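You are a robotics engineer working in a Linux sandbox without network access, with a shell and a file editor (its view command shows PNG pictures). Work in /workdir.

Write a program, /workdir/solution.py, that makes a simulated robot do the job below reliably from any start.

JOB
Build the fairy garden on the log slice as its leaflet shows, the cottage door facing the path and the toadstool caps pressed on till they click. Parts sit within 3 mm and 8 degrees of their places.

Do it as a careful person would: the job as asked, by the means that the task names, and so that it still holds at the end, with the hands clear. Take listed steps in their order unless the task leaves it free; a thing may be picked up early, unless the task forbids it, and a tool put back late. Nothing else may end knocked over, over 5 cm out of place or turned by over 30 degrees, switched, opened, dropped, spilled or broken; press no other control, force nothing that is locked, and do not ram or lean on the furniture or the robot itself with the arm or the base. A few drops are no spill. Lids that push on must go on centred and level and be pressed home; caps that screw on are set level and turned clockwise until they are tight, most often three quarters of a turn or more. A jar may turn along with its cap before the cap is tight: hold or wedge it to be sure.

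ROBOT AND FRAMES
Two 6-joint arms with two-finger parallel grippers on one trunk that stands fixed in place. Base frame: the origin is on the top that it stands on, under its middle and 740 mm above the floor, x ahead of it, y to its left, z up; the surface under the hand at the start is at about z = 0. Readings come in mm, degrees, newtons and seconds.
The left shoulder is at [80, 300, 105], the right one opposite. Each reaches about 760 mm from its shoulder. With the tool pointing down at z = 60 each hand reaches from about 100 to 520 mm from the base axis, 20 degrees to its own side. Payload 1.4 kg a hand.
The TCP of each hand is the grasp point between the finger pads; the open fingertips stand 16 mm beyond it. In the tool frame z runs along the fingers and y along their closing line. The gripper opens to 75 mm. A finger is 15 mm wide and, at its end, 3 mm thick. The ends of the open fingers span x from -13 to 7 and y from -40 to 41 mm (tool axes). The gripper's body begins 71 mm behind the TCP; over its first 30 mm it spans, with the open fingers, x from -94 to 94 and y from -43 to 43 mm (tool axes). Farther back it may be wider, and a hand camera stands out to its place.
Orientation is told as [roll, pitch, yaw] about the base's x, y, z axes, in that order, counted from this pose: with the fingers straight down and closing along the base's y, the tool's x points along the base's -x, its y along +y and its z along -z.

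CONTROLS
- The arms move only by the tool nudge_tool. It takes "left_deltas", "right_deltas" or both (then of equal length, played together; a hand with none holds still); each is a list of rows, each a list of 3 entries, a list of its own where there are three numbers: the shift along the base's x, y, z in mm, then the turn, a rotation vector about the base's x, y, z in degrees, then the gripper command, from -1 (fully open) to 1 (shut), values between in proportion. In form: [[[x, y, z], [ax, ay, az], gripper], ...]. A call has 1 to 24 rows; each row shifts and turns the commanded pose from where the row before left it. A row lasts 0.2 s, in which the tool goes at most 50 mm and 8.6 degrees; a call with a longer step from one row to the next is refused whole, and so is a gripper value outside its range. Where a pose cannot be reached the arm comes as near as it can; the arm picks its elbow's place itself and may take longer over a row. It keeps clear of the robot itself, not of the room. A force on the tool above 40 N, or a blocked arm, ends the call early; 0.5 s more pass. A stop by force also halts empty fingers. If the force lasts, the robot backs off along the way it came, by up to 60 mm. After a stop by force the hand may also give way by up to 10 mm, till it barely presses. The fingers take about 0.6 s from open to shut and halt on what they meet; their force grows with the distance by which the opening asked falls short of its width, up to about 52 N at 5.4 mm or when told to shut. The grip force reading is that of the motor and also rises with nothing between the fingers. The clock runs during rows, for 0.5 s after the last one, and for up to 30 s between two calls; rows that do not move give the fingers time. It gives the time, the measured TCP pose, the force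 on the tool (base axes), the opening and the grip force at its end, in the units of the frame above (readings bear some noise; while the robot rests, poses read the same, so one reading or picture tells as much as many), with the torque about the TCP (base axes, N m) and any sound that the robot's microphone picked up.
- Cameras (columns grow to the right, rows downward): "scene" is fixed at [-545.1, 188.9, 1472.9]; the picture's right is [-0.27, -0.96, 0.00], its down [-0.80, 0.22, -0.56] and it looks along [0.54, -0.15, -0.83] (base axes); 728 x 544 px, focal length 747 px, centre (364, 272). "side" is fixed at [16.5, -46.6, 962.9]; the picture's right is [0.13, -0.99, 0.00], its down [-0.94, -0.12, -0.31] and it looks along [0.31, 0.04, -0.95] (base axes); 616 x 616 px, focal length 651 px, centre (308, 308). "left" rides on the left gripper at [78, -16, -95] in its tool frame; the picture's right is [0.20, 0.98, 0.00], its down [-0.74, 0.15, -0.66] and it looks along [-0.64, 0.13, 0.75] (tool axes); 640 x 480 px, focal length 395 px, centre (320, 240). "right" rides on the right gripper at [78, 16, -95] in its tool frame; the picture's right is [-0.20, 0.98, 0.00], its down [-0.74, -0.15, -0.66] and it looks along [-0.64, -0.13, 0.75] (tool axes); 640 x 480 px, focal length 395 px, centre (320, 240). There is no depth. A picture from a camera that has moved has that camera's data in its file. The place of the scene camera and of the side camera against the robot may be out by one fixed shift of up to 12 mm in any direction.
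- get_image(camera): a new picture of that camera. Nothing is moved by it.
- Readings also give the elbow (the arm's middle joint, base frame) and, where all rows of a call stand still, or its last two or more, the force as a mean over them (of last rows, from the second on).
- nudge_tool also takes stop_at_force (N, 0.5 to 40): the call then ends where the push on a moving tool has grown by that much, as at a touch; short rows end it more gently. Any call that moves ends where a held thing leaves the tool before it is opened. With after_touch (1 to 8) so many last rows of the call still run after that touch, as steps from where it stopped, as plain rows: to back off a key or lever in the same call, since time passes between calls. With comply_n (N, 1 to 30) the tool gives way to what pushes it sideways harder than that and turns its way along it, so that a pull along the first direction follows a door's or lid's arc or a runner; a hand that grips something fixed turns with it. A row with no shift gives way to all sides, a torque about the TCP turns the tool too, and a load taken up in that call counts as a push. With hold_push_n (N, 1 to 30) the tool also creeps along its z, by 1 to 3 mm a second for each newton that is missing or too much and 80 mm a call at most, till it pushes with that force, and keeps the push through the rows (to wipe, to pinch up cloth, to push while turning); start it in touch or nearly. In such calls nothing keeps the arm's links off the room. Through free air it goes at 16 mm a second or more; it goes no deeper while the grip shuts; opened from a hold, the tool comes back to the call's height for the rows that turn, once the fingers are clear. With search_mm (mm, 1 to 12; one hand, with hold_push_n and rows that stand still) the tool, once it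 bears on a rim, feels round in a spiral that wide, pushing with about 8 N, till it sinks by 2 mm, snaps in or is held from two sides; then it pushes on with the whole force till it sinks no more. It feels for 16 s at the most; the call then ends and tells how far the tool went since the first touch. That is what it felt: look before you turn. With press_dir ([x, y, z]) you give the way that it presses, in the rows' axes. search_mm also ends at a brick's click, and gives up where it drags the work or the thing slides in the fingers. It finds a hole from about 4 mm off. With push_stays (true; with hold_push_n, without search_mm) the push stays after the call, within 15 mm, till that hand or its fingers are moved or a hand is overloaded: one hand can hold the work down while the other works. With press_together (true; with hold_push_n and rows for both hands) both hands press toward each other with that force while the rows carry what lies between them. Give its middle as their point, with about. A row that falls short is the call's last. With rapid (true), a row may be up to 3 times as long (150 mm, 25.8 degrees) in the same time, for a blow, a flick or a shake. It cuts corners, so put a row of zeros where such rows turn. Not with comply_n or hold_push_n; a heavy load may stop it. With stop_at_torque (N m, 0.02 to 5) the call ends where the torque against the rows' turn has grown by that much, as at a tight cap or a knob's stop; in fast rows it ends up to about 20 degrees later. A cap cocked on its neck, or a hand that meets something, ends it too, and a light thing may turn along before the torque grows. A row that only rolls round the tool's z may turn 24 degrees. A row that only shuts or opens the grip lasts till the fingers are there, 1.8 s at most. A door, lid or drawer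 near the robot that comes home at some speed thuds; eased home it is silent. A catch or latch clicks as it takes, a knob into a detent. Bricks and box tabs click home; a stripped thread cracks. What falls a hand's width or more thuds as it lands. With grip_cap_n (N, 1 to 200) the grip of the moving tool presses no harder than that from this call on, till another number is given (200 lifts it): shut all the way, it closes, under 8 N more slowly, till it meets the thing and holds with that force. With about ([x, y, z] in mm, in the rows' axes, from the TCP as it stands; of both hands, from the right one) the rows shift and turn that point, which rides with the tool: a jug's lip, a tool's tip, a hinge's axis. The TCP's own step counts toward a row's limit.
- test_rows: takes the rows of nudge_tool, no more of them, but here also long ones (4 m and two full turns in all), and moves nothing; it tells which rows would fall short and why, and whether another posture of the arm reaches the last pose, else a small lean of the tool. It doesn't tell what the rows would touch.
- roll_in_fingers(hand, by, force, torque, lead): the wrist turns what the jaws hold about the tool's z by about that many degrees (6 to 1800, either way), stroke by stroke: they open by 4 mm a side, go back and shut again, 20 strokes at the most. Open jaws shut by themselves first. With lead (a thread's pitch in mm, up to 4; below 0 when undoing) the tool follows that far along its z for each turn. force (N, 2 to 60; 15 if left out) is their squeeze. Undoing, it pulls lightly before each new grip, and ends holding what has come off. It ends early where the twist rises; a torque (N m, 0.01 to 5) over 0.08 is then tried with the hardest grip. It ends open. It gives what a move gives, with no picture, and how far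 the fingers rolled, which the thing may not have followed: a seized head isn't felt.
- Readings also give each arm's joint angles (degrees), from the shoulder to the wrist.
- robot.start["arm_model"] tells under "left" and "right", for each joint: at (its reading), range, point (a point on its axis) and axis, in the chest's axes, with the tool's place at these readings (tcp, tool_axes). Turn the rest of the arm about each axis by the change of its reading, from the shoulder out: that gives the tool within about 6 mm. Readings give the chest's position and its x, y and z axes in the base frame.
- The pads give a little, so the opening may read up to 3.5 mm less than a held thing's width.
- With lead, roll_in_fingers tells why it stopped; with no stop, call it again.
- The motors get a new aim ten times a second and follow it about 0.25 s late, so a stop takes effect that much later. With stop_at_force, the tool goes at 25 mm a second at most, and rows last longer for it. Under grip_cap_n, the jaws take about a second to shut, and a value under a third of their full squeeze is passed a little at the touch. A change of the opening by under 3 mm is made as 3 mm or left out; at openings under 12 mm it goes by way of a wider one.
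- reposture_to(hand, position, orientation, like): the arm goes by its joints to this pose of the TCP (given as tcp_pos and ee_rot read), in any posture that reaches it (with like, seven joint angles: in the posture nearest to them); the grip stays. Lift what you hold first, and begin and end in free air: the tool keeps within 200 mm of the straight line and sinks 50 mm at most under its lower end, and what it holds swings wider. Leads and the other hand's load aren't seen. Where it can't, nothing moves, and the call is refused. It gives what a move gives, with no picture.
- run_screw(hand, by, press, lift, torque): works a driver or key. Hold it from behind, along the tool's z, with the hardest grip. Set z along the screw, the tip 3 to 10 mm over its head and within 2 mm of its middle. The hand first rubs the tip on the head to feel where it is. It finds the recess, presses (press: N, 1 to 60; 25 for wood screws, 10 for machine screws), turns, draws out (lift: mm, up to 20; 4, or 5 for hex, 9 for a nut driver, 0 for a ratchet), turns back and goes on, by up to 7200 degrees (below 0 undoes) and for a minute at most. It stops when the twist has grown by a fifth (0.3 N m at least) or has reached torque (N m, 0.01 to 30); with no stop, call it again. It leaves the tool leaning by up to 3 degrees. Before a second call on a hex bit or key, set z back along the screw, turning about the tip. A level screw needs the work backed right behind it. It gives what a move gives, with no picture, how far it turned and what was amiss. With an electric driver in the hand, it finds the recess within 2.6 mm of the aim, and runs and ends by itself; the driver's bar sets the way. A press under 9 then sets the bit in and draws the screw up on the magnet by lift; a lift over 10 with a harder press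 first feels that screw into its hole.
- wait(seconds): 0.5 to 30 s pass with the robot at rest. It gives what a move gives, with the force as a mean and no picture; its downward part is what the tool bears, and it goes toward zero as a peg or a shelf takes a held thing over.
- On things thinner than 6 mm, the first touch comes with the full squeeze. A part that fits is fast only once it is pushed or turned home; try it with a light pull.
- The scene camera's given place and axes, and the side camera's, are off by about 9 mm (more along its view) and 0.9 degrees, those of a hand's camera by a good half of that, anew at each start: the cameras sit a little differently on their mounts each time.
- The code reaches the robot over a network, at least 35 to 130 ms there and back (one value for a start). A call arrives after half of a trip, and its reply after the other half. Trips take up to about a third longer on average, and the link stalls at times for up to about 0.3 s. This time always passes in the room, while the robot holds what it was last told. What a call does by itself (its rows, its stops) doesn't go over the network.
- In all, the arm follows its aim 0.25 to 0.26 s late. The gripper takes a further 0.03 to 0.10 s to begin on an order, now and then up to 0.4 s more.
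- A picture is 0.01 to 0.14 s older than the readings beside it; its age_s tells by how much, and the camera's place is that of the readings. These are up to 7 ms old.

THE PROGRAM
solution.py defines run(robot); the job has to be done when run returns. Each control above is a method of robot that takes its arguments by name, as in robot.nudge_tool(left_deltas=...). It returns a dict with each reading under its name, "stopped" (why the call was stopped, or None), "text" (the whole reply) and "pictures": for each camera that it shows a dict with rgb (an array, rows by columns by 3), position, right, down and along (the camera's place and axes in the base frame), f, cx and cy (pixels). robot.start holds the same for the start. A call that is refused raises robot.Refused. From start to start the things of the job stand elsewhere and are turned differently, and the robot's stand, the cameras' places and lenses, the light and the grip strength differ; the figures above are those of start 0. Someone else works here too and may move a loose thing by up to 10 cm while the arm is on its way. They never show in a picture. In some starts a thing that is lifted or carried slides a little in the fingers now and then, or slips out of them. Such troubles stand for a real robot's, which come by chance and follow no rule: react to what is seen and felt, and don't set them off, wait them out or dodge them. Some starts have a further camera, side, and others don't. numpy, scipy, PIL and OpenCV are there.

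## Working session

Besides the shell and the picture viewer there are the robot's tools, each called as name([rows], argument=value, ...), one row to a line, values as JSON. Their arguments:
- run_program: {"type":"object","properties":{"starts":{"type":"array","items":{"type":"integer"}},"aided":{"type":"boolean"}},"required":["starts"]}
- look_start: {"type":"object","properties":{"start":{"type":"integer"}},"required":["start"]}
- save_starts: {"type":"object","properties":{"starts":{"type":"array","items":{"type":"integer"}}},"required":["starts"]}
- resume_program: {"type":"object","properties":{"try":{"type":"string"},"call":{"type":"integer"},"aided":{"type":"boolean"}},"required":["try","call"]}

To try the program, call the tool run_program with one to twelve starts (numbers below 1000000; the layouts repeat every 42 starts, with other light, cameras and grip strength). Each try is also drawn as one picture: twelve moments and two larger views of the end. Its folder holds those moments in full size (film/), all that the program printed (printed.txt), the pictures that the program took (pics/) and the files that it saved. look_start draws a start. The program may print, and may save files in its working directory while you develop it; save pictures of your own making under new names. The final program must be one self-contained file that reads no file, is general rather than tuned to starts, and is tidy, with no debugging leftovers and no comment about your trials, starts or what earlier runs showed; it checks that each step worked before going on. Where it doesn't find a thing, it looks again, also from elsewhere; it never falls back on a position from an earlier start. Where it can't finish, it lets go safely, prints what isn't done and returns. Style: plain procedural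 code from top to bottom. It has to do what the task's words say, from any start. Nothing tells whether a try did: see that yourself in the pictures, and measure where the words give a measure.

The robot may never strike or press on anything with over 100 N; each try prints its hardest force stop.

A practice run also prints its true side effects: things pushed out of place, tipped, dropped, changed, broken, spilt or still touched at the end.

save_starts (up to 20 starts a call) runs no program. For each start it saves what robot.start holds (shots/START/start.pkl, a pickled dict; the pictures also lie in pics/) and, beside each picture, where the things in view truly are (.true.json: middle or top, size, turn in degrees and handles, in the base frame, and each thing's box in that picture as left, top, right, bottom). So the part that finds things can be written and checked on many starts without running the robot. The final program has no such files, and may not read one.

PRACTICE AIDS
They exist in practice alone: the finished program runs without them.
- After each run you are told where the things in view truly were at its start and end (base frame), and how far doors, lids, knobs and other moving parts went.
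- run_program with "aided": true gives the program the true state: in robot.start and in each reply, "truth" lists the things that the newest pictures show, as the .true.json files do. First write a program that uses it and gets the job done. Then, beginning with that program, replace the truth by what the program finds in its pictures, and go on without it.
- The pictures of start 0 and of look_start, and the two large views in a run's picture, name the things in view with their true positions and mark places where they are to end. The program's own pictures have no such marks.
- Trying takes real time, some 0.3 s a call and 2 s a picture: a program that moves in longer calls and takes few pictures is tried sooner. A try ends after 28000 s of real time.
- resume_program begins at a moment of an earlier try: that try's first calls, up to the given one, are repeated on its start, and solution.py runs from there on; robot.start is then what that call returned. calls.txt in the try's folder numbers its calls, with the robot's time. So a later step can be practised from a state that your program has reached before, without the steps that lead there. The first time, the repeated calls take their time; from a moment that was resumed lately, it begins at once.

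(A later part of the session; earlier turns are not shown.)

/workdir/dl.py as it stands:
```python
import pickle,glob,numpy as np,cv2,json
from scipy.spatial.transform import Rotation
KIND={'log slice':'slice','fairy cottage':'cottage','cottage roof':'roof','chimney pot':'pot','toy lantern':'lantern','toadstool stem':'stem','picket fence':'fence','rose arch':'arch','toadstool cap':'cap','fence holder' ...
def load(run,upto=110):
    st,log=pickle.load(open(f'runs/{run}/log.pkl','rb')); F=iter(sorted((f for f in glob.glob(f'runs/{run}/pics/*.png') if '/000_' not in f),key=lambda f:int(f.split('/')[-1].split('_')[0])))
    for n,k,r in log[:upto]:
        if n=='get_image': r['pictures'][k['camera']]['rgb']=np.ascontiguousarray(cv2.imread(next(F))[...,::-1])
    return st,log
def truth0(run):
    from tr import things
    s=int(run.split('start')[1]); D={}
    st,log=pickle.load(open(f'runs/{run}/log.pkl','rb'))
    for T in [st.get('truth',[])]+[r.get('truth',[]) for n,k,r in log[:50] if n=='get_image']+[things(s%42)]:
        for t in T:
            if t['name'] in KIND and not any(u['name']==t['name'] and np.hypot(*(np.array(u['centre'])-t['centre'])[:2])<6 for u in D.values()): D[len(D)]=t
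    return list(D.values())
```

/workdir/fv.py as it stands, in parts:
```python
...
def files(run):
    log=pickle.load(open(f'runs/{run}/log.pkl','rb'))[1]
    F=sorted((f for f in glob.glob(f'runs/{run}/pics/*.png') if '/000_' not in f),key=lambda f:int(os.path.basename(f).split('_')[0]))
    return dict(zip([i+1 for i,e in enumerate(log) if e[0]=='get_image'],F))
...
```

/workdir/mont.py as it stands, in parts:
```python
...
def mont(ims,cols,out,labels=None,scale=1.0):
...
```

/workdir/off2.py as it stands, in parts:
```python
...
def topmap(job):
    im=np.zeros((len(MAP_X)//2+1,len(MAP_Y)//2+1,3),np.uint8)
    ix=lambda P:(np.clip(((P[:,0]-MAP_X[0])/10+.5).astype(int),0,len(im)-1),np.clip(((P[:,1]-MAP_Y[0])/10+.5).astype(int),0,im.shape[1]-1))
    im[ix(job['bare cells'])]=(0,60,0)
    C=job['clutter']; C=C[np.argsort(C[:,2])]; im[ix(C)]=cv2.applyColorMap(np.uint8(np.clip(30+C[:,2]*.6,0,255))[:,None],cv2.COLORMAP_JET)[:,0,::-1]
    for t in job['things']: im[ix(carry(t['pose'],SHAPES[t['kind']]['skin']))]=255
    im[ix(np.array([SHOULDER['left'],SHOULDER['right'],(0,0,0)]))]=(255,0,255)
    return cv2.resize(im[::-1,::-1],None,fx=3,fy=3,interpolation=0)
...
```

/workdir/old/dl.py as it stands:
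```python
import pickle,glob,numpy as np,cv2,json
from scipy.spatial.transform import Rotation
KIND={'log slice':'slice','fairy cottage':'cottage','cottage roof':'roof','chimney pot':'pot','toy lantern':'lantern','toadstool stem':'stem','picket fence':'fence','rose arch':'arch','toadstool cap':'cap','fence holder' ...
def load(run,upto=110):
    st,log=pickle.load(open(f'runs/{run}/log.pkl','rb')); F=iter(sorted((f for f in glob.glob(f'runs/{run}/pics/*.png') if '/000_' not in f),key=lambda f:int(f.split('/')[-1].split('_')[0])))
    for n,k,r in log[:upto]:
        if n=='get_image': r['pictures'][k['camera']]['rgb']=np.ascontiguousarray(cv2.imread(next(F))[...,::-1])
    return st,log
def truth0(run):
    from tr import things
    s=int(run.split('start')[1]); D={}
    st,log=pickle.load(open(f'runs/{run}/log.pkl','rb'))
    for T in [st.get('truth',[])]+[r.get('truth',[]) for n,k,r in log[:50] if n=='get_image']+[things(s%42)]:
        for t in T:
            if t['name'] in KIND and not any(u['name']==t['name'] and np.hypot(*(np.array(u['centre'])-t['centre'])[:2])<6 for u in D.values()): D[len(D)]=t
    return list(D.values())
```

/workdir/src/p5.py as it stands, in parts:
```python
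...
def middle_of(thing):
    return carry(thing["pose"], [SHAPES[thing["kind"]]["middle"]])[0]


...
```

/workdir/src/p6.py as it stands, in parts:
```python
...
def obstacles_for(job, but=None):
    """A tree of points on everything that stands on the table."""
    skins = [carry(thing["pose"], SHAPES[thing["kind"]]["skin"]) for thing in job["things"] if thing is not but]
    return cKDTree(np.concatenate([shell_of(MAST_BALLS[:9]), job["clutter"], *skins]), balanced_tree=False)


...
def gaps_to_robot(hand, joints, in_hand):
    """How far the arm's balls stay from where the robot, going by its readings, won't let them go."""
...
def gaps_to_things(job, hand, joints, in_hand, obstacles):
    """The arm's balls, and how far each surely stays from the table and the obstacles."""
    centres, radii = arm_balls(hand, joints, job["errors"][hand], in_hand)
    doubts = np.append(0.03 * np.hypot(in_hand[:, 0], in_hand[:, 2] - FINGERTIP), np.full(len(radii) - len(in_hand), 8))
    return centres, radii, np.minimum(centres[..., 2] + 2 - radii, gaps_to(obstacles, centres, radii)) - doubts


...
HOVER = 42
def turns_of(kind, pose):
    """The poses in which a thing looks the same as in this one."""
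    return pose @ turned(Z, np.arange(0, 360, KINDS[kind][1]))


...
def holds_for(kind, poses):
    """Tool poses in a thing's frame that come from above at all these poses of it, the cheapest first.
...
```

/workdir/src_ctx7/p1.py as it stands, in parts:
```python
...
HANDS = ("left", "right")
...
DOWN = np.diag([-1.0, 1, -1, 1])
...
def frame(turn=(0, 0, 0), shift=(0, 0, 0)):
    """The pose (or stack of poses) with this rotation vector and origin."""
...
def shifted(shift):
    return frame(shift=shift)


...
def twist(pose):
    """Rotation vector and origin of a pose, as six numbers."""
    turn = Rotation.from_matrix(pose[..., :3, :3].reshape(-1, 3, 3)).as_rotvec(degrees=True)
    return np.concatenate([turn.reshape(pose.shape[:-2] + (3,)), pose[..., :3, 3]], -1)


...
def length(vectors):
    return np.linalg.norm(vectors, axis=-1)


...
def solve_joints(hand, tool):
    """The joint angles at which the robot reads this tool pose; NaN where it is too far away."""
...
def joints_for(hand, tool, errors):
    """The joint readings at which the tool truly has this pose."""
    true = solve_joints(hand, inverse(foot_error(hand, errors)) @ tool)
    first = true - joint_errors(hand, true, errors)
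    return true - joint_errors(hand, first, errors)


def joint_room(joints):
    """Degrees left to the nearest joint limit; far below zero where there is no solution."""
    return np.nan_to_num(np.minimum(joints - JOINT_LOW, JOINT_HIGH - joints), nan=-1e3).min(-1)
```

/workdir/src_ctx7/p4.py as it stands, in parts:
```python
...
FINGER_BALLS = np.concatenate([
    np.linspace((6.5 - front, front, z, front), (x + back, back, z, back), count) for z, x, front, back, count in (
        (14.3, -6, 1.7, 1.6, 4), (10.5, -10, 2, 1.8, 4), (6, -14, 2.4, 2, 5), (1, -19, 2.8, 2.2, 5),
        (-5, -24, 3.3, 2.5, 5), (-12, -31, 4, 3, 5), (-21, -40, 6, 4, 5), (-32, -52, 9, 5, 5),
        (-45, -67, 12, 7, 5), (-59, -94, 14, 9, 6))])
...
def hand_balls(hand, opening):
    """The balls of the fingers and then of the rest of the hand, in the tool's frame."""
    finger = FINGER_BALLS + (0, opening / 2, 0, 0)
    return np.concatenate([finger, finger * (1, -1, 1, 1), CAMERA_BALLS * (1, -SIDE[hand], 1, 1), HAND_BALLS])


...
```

```bash
cd /workdir; python3 - <<'E'
import pickle
st,log=pickle.load(open(f'runs/019_start26/log.pkl','rb'))
print(log[36][2]['text'])
st,log=pickle.load(open(f'runs/019_start35/log.pkl','rb'))
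for i,(n,k,r) in enumerate(log):
    if n=='nudge_tool' and any('out of reach' in key for key in r):
        print(i+1,len(k['left_deltas']),[b for a,b in r.items() if 'reach' in a or 'left_j' in a or 'left_tcp' in a])
E
cut -c1-250 runs/019_start35/say.txt | awk '$1>=360' | grep -E "SETBACK|plan|====|travel|shove|veto" | head -40
```

```text
time_s: 52.6
left_tcp_pos: [29.8, 106.6, 339.6]
left_ee_rot: [-42.3, 12.5, 15.5]
left_contact_force: [-1.6, 0.0, 0.9]
left_torque: [-0.2, 0.01, 0.03]
left_grip_width: 75.0
left_gripper_force: 0.1
left_joint angles: [83.9, -38.9, 0.0, 92.6, 82.6, 87.2, 105.4]
left_elbow: [44.9, 445.0, 311.1]
left hand out of reach, approached as far as the arm can: row 6 (row 6: joint 4 at its end (1 is at the shoulder); short by 11.0 mm and 5.0 degrees)
right_tcp_pos: [222.5, -359.0, 285.3]
right_ee_rot: [0.0, -40.5, -20.1]
right_contact_force: [0.1, -0.1, -0.3]
right_torque: [0.06, 0.0, 0.02]
right_grip_width: 75.0
right_gripper_force: 0.1
right_joint angles: [-19.8, -35.0, 0.0, 94.8, 79.7, 90.2, 0.2]
right_elbow: [-62.8, -256.1, 320.9]
left joints allow a turn about the tool's z of: [50.0, -10.0]
chest position: [0.1, 0.1, 105.2]
chest axes: [[1.0, 0.0, 0.0], [0.0, 1.0, 0.0], [0.0, 0.0, 1.0]]
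410 5 [[26.5, 419.0, 68.2], [-105.2, 5.6, 0.0, 123.3, 78.7, 90.1, -1.1], "row 2 (row 2: the arm would meet the robot's body; short by 6.0 mm and 0.0 degrees)"]
433 6 [[29.4, 417.8, 69.1], [-104.3, -3.9, 0.0, 127.4, 74.9, 89.9, -1.0], "row 2 (row 2: the arm would meet the robot's body; short by 5.0 mm and 0.0 degrees)"]
443 6 [[27.3, 419.1, 58.6], [-105.6, 12.6, 0.0, 122.0, 79.4, 89.5, -1.4], "row 4 (row 4: the arm would meet the robot's body; short by 7.0 mm and 0.0 degrees)"]
444 6 [[27.4, 419.0, 59.9], [-105.6, 12.6, 0.0, 121.8, 79.7, 89.4, -1.4], "row 2 (row 2: the arm would meet the robot's body; short by 3.0 mm and 0.0 degrees)"]
452 6 [[28.9, 417.6, 69.8], [-105.6, -4.4, 0.0, 127.6, 74.9, 89.0, -1.6], "row 2 (row 2: the arm would meet the robot's body; short by 5.0 mm and 0.0 degrees)"]
461 6 [[31.7, 417.5, 71.8], [-105.0, -5.1, 0.0, 127.5, 75.2, 88.6, -1.5], "row 2 (row 2: the arm would meet the robot's body; short by 6.0 mm and 0.0 degrees)"]
470 5 [[26.2, 419.7, 66.3], [-105.7, 11.6, 0.0, 120.9, 81.0, 89.7, -1.7], "row 2 (row 2: the arm would meet the robot's body; short by 4.0 mm and 0.0 degrees)"]
367 497s ====== cap (-84, 6, 66, 0)
367 497s plan [63.35, 110.65, 9.5] left 0.6 32 9.0 [0.0, 0.0, 0.0] True
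370 501s travel left [[35.0, -5.0, 104.0, 62.0, 94.0, 8.0], [81.0, -17.0, 133.0, 58.0, 90.0, 21.0]]
382 516s ====== cap (-84, 6, 66, 0)
383 516s travel left [[31.0, 3.0, 101.0, 70.0, 91.0, 21.0]]
400 539s ====== cap (76, 52, 66, 0)
400 539s plan [14.15, 416.55, 9.5] left 10.33 32 -27.0 [0.0, 0.0, 0.0] True
404 544s travel left [[-5.0, -13.0, 93.0, 74.0, 97.0, 5.0], [-91.0, -10.0, 106.0, 78.0, 109.0, 1.0], [-105.0, 6.0, 123.0, 80.0, 89.0, -1.0]]
410 557s SETBACK a move of the left hand ended early: out of reach
412 559s travel left [[-20.0, -35.0, 95.0, 80.0, 90.0, 0.0]]
415 565s travel right [[22.0, -12.0, 80.0, 63.0, 76.0, -33.0], [73.0, 46.0, 56.0, 36.0, 46.0, -91.0]]
420 577s ====== cap (76, 52, 66, 0)
420 577s plan [13.35, 415.29, 9.5] left 13.72 32 -18.0 [0.0, 0.0, 0.0] True
423 582s travel right [[64.0, 28.0, 57.0, 52.0, 62.0, -90.0], [-20.0, -35.0, 95.0, 80.0, 90.0, 0.0]]
428 594s travel left [[-43.0, -26.0, 98.0, 80.0, 104.0, 2.0], [-105.0, -4.0, 128.0, 75.0, 90.0, -2.0]]
433 603s SETBACK a move of the left hand ended early: out of reach
434 605s ====== cap (76, 52, 66, 0)
434 605s plan [12.95, 414.75, 9.5] left 16.34 32 -33.0 [0.0, 0.0, 0.0] True
437 609s travel left [[-99.0, 3.0, 113.0, 77.0, 88.0, -3.0], [-106.0, 11.0, 120.0, 83.0, 90.0, -1.0]]
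443 617s SETBACK a move of the left hand ended early: out of reach
444 618s ====== cap (76, 52, 66, 0)
444 618s plan [12.57, 414.56, 9.5] left 18.57 32 -18.0 [0.0, 0.0, 0.0] True
447 622s travel left [[-103.0, -4.0, 118.0, 74.0, 89.0, 2.0], [-106.0, -4.0, 128.0, 75.0, 90.0, -2.0]]
452 628s SETBACK a move of the left hand ended early: out of reach
453 630s ====== cap (76, 52, 66, 0)
453 630s plan [12.33, 414.4, 9.5] left 21.35 32 -18.0 [0.0, 0.0, 0.0] True
456 635s travel left [[-101.0, -12.0, 123.0, 69.0, 84.0, 1.0], [-106.0, -4.0, 128.0, 76.0, 90.0, -2.0]]
461 641s SETBACK a move of the left hand ended early: out of reach
462 643s ====== cap (76, 52, 66, 0)
462 643s plan [12.27, 414.24, 9.5] left 23.65 32 -33.0 [0.0, 0.0, 0.0] True
465 648s travel left [[-103.0, 7.0, 113.0, 83.0, 84.0, -5.0], [-106.0, 11.0, 120.0, 83.0, 90.0, -1.0]]
470 653s SETBACK a move of the left hand ended early: out of reach
472 653s travel left [[-98.0, 8.0, 116.0, 82.0, 96.0, 6.0], [-20.0, -35.0, 95.0, 80.0, 90.0, 0.0]]
```

```bash
cd /workdir && cat > t8.py <<'E'
from off2 import *
job=pickle.load(open('runs/019_start35/job.pkl','rb')); job['shunned']={h:[] for h in HANDS}
t=[t for t in job['things'] if t['kind']=='cap' and middle_of(t)[1]>400][0]
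ob=obstacles_for(job,t); hand='left'; ih=hand_balls(hand,46)
names=['fA']*len(FINGER_BALLS)+['fB']*len(FINGER_BALLS)+['cam']*5+['hand']*16+['link']*30
print(middle_of(t))
for hold in holds_for('cap',[t['pose']]):
    if abs(twist(hold['skew'])).max()>0: continue
    tools=turns_of('cap',t['pose'])@hold['hold']
    lean=np.degrees(np.arcsin(-tools[0,2,0]))
    if round(lean)%9: continue
    J=joints_for(hand,shifted(np.outer((0,14,HOVER),Z))[:,None]@tools,job['errors'][hand]); room=joint_room(J).min(0)
    out=[]
    for i in np.flatnonzero(room>2):
        g=gaps_to_things(job,hand,J[:,i],ih,ob)[2].min(0)[:-3]; o=gaps_to_robot(hand,J[:,i],ih)[...,:-3].min(0)
        out.append('%d/%d:%s%.0f,%s%.0f'%(J[0,i,4],J[0,i,5],names[g.argmin()],g.min(),names[o.argmin()],o.min()))
    print(round(lean),out)
C=job['clutter']; m=length(C[:,:2]-middle_of(t)[:2])<200; print(m.sum(),C[m].max(0) if m.any() else 0,[(k['kind'],middle_of(k).round()) for k in job['things'] if length(middle_of(k)-middle_of(t))<250])
E
python3 t8.py; python3 - <<'E'
from fv import *
fl=files('019_start35'); print([i for i in sorted(fl) if i>400])
mont([cv2.imread(fl[i])[...,::-1].copy() for i in [i for i in sorted(fl) if i>400][:2]],2,'v/a.png',range(2),1)
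E
```

```text
[ 12.07 414.26   9.5 ]
9 ['80/-101:cam-15,fB-18', '80/-86:cam-11,fB-16', '80/-71:cam-23,fB-16', '81/-57:cam-8,fB-17', '83/-43:fB3,fB-17', '84/-29:hand2,cam-26', '86/-16:hand-4,cam-41', '88/-3:fA-9,cam-41', '90/9:link-8,cam-31', '92/22:link-11,cam-3', '94/36:link-15,fA-5', '96/50:link-17,fA-11', '97/64:link-19,fA-14', '98/78:link-21,fA-17', '98/94:link-21,fA-18', '97/109:link-20,fA-17']
0 ['89/-87:cam-15,fB-18', '89/-73:cam-9,fB-18', '89/-60:cam-22,fB-17', '89/-48:cam1,fB-17', '89/-36:fB4,fB-15', '89/-25:fB4,cam-25', '89/-13:fB4,cam-27', '89/-2:fA-2,cam-26', '89/8:fA-9,cam-24', '89/19:link-15,cam-1', '89/30:link-22,fA-1', '88/41:link-37,fA-6', '88/53:link-42,fA-11', '88/66:link-43,fA-15', '88/80:link-40,fA-17', '88/95:link-29,fA-17', '88/111:link-28,hand-19', '89/-102:cam-14,fB-19']
18 ['72/-115:link-15,fB-15', '71/-100:link-18,fB-15', '71/-84:link-18,fB-16', '72/-68:cam-19,fB-17', '74/-52:link-8,fB-18', '78/-36:hand-11,cam-23', '83/-20:fA-11,cam-52', '88/-4:fA-6,cam-59', '93/11:fA-5,cam-32', '98/28:fA-8,fB-6', '102/44:hand-13,fA-10', '105/60:hand-16,fA-13', '107/76:hand-14,fA-17', '107/92:hand-14,fA-19', '106/108:hand-11,fA-18']
-9 ['98/-74:cam-22,fB-21', '97/-62:cam-25,fB-18', '96/-51:cam-15,fB-16', '95/-40:cam3,fB-16', '94/-30:fB3,fB-14', '92/-21:fB3,cam-12', '91/-11:fB3,cam-18', '89/-2:fB3,cam-15', '87/6:hand-8,cam-10', '86/16:link-20,fB2', '84/25:link-32,fA-1', '83/35:link-39,fA-5', '82/45:link-36,fA-8', '80/56:link-45,fA-12', '80/67:link-43,fA-15', '79/80:link-41,fA-16', '79/95:link-33,hand-19', '80/114:link-39,hand-42', '98/-103:cam2,hand-29', '98/-87:cam-13,fB-24']
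27 ['63/-114:link-37,fB-12', '61/-99:link-43,fB-14', '61/-83:cam-25,fB-17', '64/-64:link-26,fB-19', '69/-45:link-29,cam-19', '77/-25:link-17,cam-45', '87/-5:fA-4,cam-55', '97/15:hand-5,cam-32', '106/35:fA-7,fB-9', '112/55:hand-15,fA-14', '115/74:hand-12,fA-15', '116/92:fA-2,fA-19', '115/108:hand-5,fA-20']
-18 ['105/-62:cam-21,fB-21', '104/-52:cam-15,fB-18', '102/-43:cam-3,fB-16', '99/-34:fB3,fB-15', '97/-26:fB3,fB-12', '95/-18:fB3,fB-9', '92/-10:fB3,fB-7', '89/-2:fB3,fB-4', '87/5:link-9,fB-0', '84/13:link-30,fB3', '81/21:link-44,fA0', '79/29:link-42,fA-4', '76/38:link-43,fA-7', '74/47:link-46,fA-9', '107/-102:link-15,hand-56', '107/-85:link-9,hand-29', '106/-72:cam-16,fB-25']
36 ['54/-115:link-43,fB-12', '52/-100:link-43,fB-15', '52/-82:link-34,fB-19', '56/-60:link-37,fB-19', '66/-34:link-38,cam-41', '85/-6:link-7,cam-60', '105/21:hand-5,cam-38', '118/48:hand-6,hand-14', '124/72:fA-9,fA-18', '125/92:fA-0,fA-17', '124/109:fA4,fA-20']
-27 ['111/-51:cam-9,fB-23', '108/-43:cam-2,fB-18', '106/-36:fB4,fB-16', '103/-29:fB4,fB-13', '100/-22:fB4,fB-10', '96/-15:fB4,fB-9', '93/-8:fB4,fB-6', '89/-1:fB4,fB-3', '86/4:link-8,fB1', '82/11:link-31,fB4', '79/18:link-41,fA2', '75/25:link-43,fA-2', '72/32:link-42,fA-6', '115/-76:link-46,hand-57', '114/-67:link-32,fB-32', '113/-59:cam-12,fB-28']
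45 ['122/38:fA-0,cam-43', '133/73:link-16,hand-28', '134/96:link-8,hand-21', '132/113:cam-13,fA-19']
-36 ['115/-42:link-15,fB-24', '112/-36:fB4,fB-20', '109/-30:fB4,fB-15', '105/-24:fB4,fB-12', '102/-18:fB4,fB-9', '98/-12:fB4,fB-8', '94/-7:fB4,fB-5', '89/-1:fB4,fB-2', '85/4:hand-8,fB2', '81/9:link-37,fB6', '77/15:link-42,fA3', '73/20:link-43,fA-1', '56/52:link-40,hand-37', '119/-54:link-40,hand-55', '119/-52:link-2,fB-38', '117/-48:link-33,fB-29']
54 []
-45 ['118/-34:link-33,fB-25', '115/-29:fB-12,fB-18', '112/-24:fB-12,fB-16', '108/-19:fB-12,fB-10', '103/-14:fB-12,fB-9', '75/12:link-42,fA6', '71/16:link-43,fA1', '54/37:link-45,fA-20', '54/37:link-44,hand-36', '120/-38:fB-12,hand-54', '121/-40:fB-12,fB-41', '120/-38:link-22,fB-32']
63 []
-54 ['121/-26:link-36,fB-24', '117/-23:fB-29,fB-20', '114/-19:fB-29,fB-13', '52/28:link-40,fA-20', '52/27:link-42,fA-34', '59/19:fA-29,hand-61', '79/2:fB-29,hand-79', '107/-16:fB-29,hand-69', '120/-27:link-39,fB-55', '123/-30:link-37,fB-42', '123/-29:link-36,fB-32']
-63 ['123/-19:link-53,fB-25', '119/-17:link-53,fB-17', '50/20:link-52,fA-20', '51/18:link-52,fA-35', '59/12:link-54,hand-60', '80/1:link-56,hand-78', '106/-11:link-55,hand-68', '120/-19:link-53,hand-56', '124/-22:link-52,fB-43', '125/-21:link-52,fB-33']
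1347 [-30. 560. 265.] [('peg holder', array([191., 334.,  10.])), ('cap', array([ 12., 414.,   9.])), ('lantern', array([192., 419.,  49.]))]
[409, 420, 432, 442, 451, 460, 469]
```

View /workdir/v/a.png

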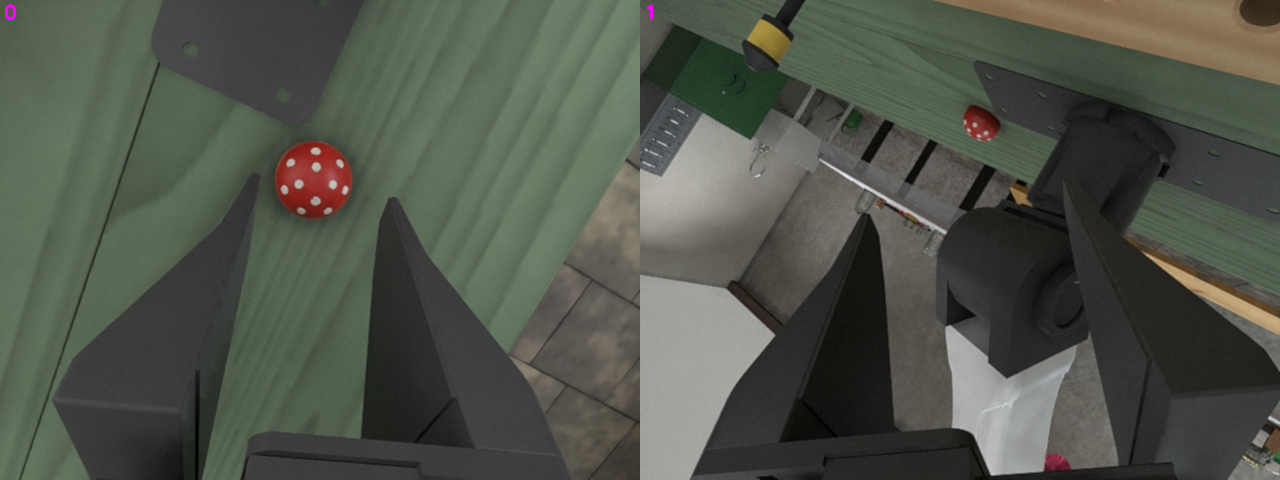

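```bash
cd /workdir && python3 - <<'E'
from off2 import *
R=['019_start35','019_start83','019_start20','019_start32','018_start16','018_start17','018_start24','018_start13','017_start3']
mont([topmap(pickle.load(open(f'runs/{r}/job.pkl','rb'))) for r in R],3,'v/a.png',R,1)
E
```

```text
(no output)
```

View /workdir/v/a.png

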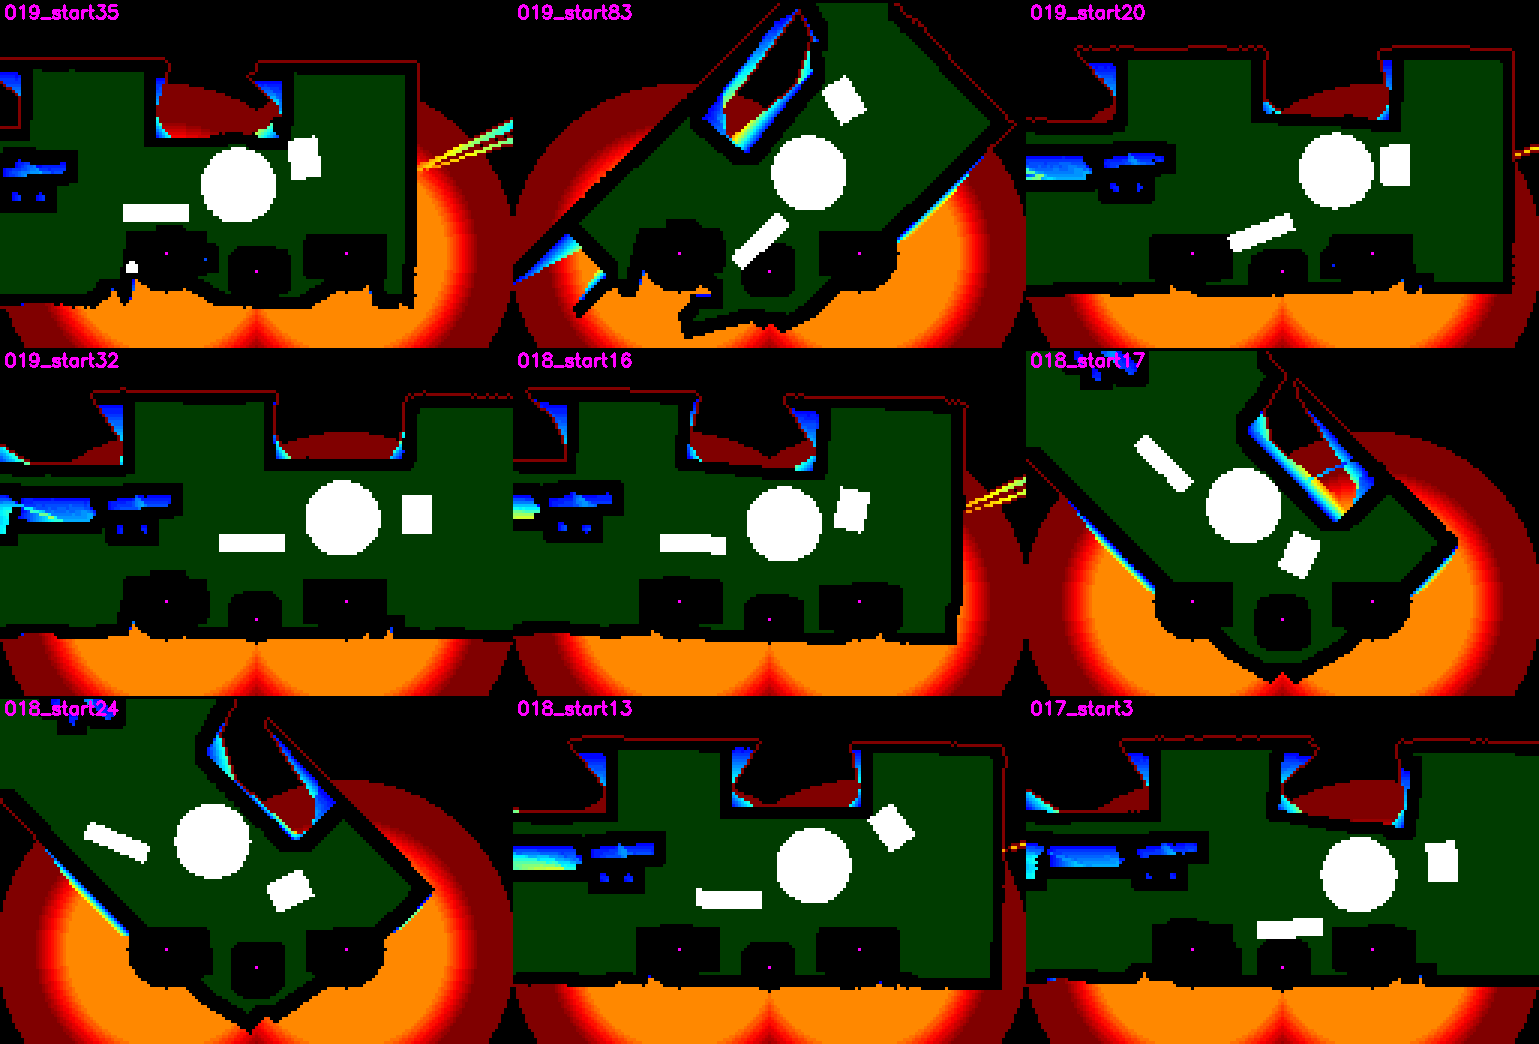

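```bash
cd /workdir && cat > lag.py <<'E'
from off2 import *
def meas(r,h):
    turn = Rotation.from_euler("xyz", r[h + "_ee_rot"], degrees=True).as_rotvec(degrees=True)
    return frame(turn, r[h + "_tcp_pos"]) @ DOWN
def lags(run,h):
    st,log=pickle.load(open(f'runs/{run}/log.pkl','rb')); C=meas(st,h); out=[]
    for i,(n,k,r) in enumerate(log):
        if n=='nudge_tool' and h+'_deltas' in k and not isinstance(r,str):
            c0=solve_joints(h,C)
            for s,t,g in k[h+'_deltas']:
                P=C[:3,3]+s; C=frame(t)@C; C[:3,3]=P
            if r['stopped']: C=meas(r,h)
            c=solve_joints(h,C); m=solve_joints(h,meas(r,h))
            out.append((i+1,c,m,c-c0,any('reach' in a for a in r),r['stopped']))
    return out
if __name__=='__main__':
    for i,c,m,d,o,s in lags(sys.argv[1],sys.argv[2])[int(sys.argv[3]):int(sys.argv[4])]: print(i,c.round(0),'lag',(c-m).round(1),'move',d.round(0),'OUT'*o,s or '')
E
python3 lag.py 019_start26 left 0 30; python3 lag.py 019_start35 left 0 14
```

```text
1 [ 1.  3. 61. 78. 90.  0.] lag [-0.2 -0.7  0.5 -0.6 -0.3 -0.2] move [  0. -23. -17.   1.   1.   0.]  
2 [-21. -35.  95.  80.  89.  -1.] lag [-0.6  0.2 -0.1 -0.5 -0.1  0.2] move [-21. -38.  34.   1.  -1.  -1.]  
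6 [-11. -39.  89.  85.  75.  80.] lag [ 0.  -0.2  0.1  0.1 -0.2 -0.1] move [ 10.  -4.  -6.   6. -15.  81.]  
9 [-46. -35.  90.  85.  90.  90.] lag [ 0.3 -0.   0.1 -0.   0.3  0.3] move [-35.   4.   1.  -0.  15.  10.]  
12 [-50. -25.  95.  85.  35. 110.] lag [-0.2  0.   0.  -0.5 -0.7  3.6] move [ -4.  10.   5.   0. -55.  20.]  
15 [-109.  -31.   95.   84.   50.  115.] lag [-0.5 -0.2  0.3  0.2 -0.1 12.8] move [-59.  -6.   0.  -2.  15.   5.]  
18 [-65. -41.  96.  86.  77. 115.] lag [ 0.1 -0.2  0.   0.2 -0.  12.9] move [ 44. -10.   0.   2.  27.  -1.]  
22 [ 15. -36.  85.  87.  82. 105.] lag [-1.2 -0.3  0.3  0.1 -1.3 -1.7] move [ 80.   5. -11.   1.   5. -10.]  
27 [ 30. -40.  90.  85.  99. 109.] lag [-1.   0.1  0.2 -0.7 -1.5 -1.5] move [14. -4.  5. -2. 17.  4.]  
31 [ 44. -35.  90.  85.  74.  94.] lag [-0.4 -0.1  0.2  1.4 -0.2 -0.4] move [ 15.   6.  -0.  -0. -25. -15.]  
34 [ 60. -35.  95.  86.  65. 105.] lag [-0.6  0.   0.2  6.3 -0.4 -0.7] move [16. -0.  5.  2. -9. 10.]  
37 [ 96. -40.  90.  91.  98. 106.] lag [12.  -0.8 -2.9  8.7 10.4  0.7] move [36. -5. -6.  5. 33.  2.] OUT 
100 [-21. -44.  94.  74.  78.  49.] lag [ -8.6  -0.7  -0.1  -1.8  -3.9 -11.7] move [-117.   -5.    5.  -17.  -20.  -58.]  
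101 [-18. -39.  87.  86.  73.  68.] lag [ -9.6   0.8  -2.6   1.3  -4.4 -14.4] move [ 4.  5. -7. 12. -4. 19.]  
104 [-48. -33.  88.  83.  91.  80.] lag [ -3.2   2.   -2.   -1.5   1.  -10.5] move [-30.   6.   0.  -3.  17.  12.]  
107 [-54. -20.  88.  91.  37.  96.] lag [-3.9  4.7 -6.4  5.   1.7 -9.7] move [ -6.  13.   0.   8. -54.  17.]  
110 [-106.  -26.   91.   82.   55.  110.] lag [ 2.7  4.2 -4.6 -1.7  5.1  7.7] move [-52.  -6.   3.  -9.  19.  14.]  
113 [-67. -37.  92.  85.  79. 104.] lag [-1.8  4.  -3.5 -0.1  2.4  2.8] move [ 39. -11.   1.   3.  24.  -6.]  
116 [  8. -35.  82.  89.  80.  91.] lag [ -8.4   0.5  -3.3   2.5  -3.4 -15.1] move [ 76.   1. -10.   4.   1. -13.]  
120 [ 24. -40.  87.  86.  98.  97.] lag [ -5.1  -0.1  -2.4   1.2  -0.9 -12.4] move [15. -5.  6. -3. 18.  6.]  
124 [ 45. -36.  87.  87.  78.  87.] lag [-1.2 -0.9 -2.7  3.9  2.3 -8.9] move [ 22.   4.  -0.   1. -20. -10.]  
127 [ 61. -36.  92.  89.  69.  98.] lag [ 1.3 -1.2 -2.9  9.4  3.7 -6.9] move [ 16.  -0.   5.   2. -10.  11.]  
130 [120. -38.  85. 100. 115. 119.] lag [39.1 -0.2 -7.3 17.8 31.  12.5] move [59. -2. -7. 11. 47. 21.] OUT 
2093 [-52. -38.  88.  88.  57.  33.] lag [-20.9   2.   -3.9   1.9  -9.9 -32.4] move [-173.   -0.    3.  -12.  -59.  -85.]  
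2094 [-36. -39.  85.  89.  62.  44.] lag [-26.4   1.6  -5.2   4.7 -15.3 -38. ] move [17. -1. -3.  1.  6. 11.]  
2098 [-54. -32.  87.  81.  89.  63.] lag [ -7.    3.6  -3.   -5.    1.8 -24.3] move [-18.   7.   2.  -8.  26.  19.]  
2101 [-58. -15.  80.  96.  40.  81.] lag [ -8.    9.5 -13.7   9.3   4.3 -25.2] move [ -4.  17.  -6.  15. -49.  17.]  
2104 [-104.  -21.   85.   81.   61.  100.] lag [  5.2   9.  -10.2  -3.   10.7  -1.8] move [-46.  -6.   4. -15.  21.  20.]  
2107 [-68. -33.  89.  84.  83.  91.] lag [ -5.1   7.6  -6.9  -1.3   4.8 -10.6] move [ 36. -12.   4.   3.  22.  -9.]  
2110 [ -1. -36.  79.  91.  78.  74.] lag [-18.    0.7  -6.8   4.9  -5.7 -32.7] move [ 67.  -2. -10.   7.  -5. -18.]  
1 [ 1.  2. 62. 78. 90.  0.] lag [-0.2 -0.5  0.5 -0.3 -0.1 -0.1] move [  0. -24. -15.  -1.   0.   0.]  
2 [-21. -35.  95.  80.  90.  -0.] lag [-0.4  0.2 -0.2  0.2 -0.4 -0.5] move [-21. -37.  33.   2.  -1.  -1.]  
6 [-11. -40.  90.  85.  74.  79.] lag [ 0.3 -0.2  0.1  0.1  0.2  0.1] move [ 10.  -5.  -5.   5. -16.  80.]  
9 [-45. -35.  90.  85.  90.  90.] lag [-0.7 -0.1  0.2 -0.3 -0.3 -0.3] move [-34.   5.   0.   0.  16.  11.]  
13 [-50. -25.  95.  85.  35. 110.] lag [-0.1  0.2  0.2  0.5 -0.3 -0.4] move [ -5.  10.   5.  -0. -55.  20.]  
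16 [-110.  -30.   95.   86.   50.  110.] lag [-0.6  0.3 -0.4  0.3 -0.  -0.3] move [-60.  -5.   0.   0.  15.  -0.]  
19 [-61. -40.  95.  85.  79. 104.] lag [ 0.1  0.   0.  -0.3 -0.1 -0.1] move [ 49. -10.  -0.  -0.  30.  -6.]  
22 [ 19. -35.  85.  85.  84.  94.] lag [ 1.4  0.1 -0.3  0.1  0.7  0.3] move [ 80.   5. -10.  -0.   5. -10.]  
26 [ 31. -40.  90.  85. 101. 111.] lag [ 0.4 -0.1 -0.   1.2  0.6  0.2] move [12. -5.  5.  0. 17. 16.]  
30 [ 46. -35.  90.  86.  76.  95.] lag [-0.  -0.1 -0.2  0.1 -0.  -0.1] move [ 15.   5.   0.   1. -25. -15.]  
33 [ 60. -35.  95.  85.  65. 105.] lag [-0.2  0.   0.3 -0.2 -0.4 -0.3] move [ 14.   0.   5.  -1. -11.  10.]  
36 [ 84. -40.  90.  85.  89.  94.] lag [ 0.8  0.1 -0.3  0.6  1.1  0.5] move [ 24.  -5.  -5.  -0.  24. -11.]  
40 [ 31. -38.  91.  84.  96.  -1.] lag [-0.5  0.1 -0.3  0.2 -0.4 -0.4] move [-53.   2.   1.  -1.   7. -95.]  
41 [-22. -35.  90.  84. 103. -97.] lag [-0.6 -0.1  0.1 -0.3 -0.5 -0.5] move [-53.   3.  -1.   0.   7. -95.]  
```

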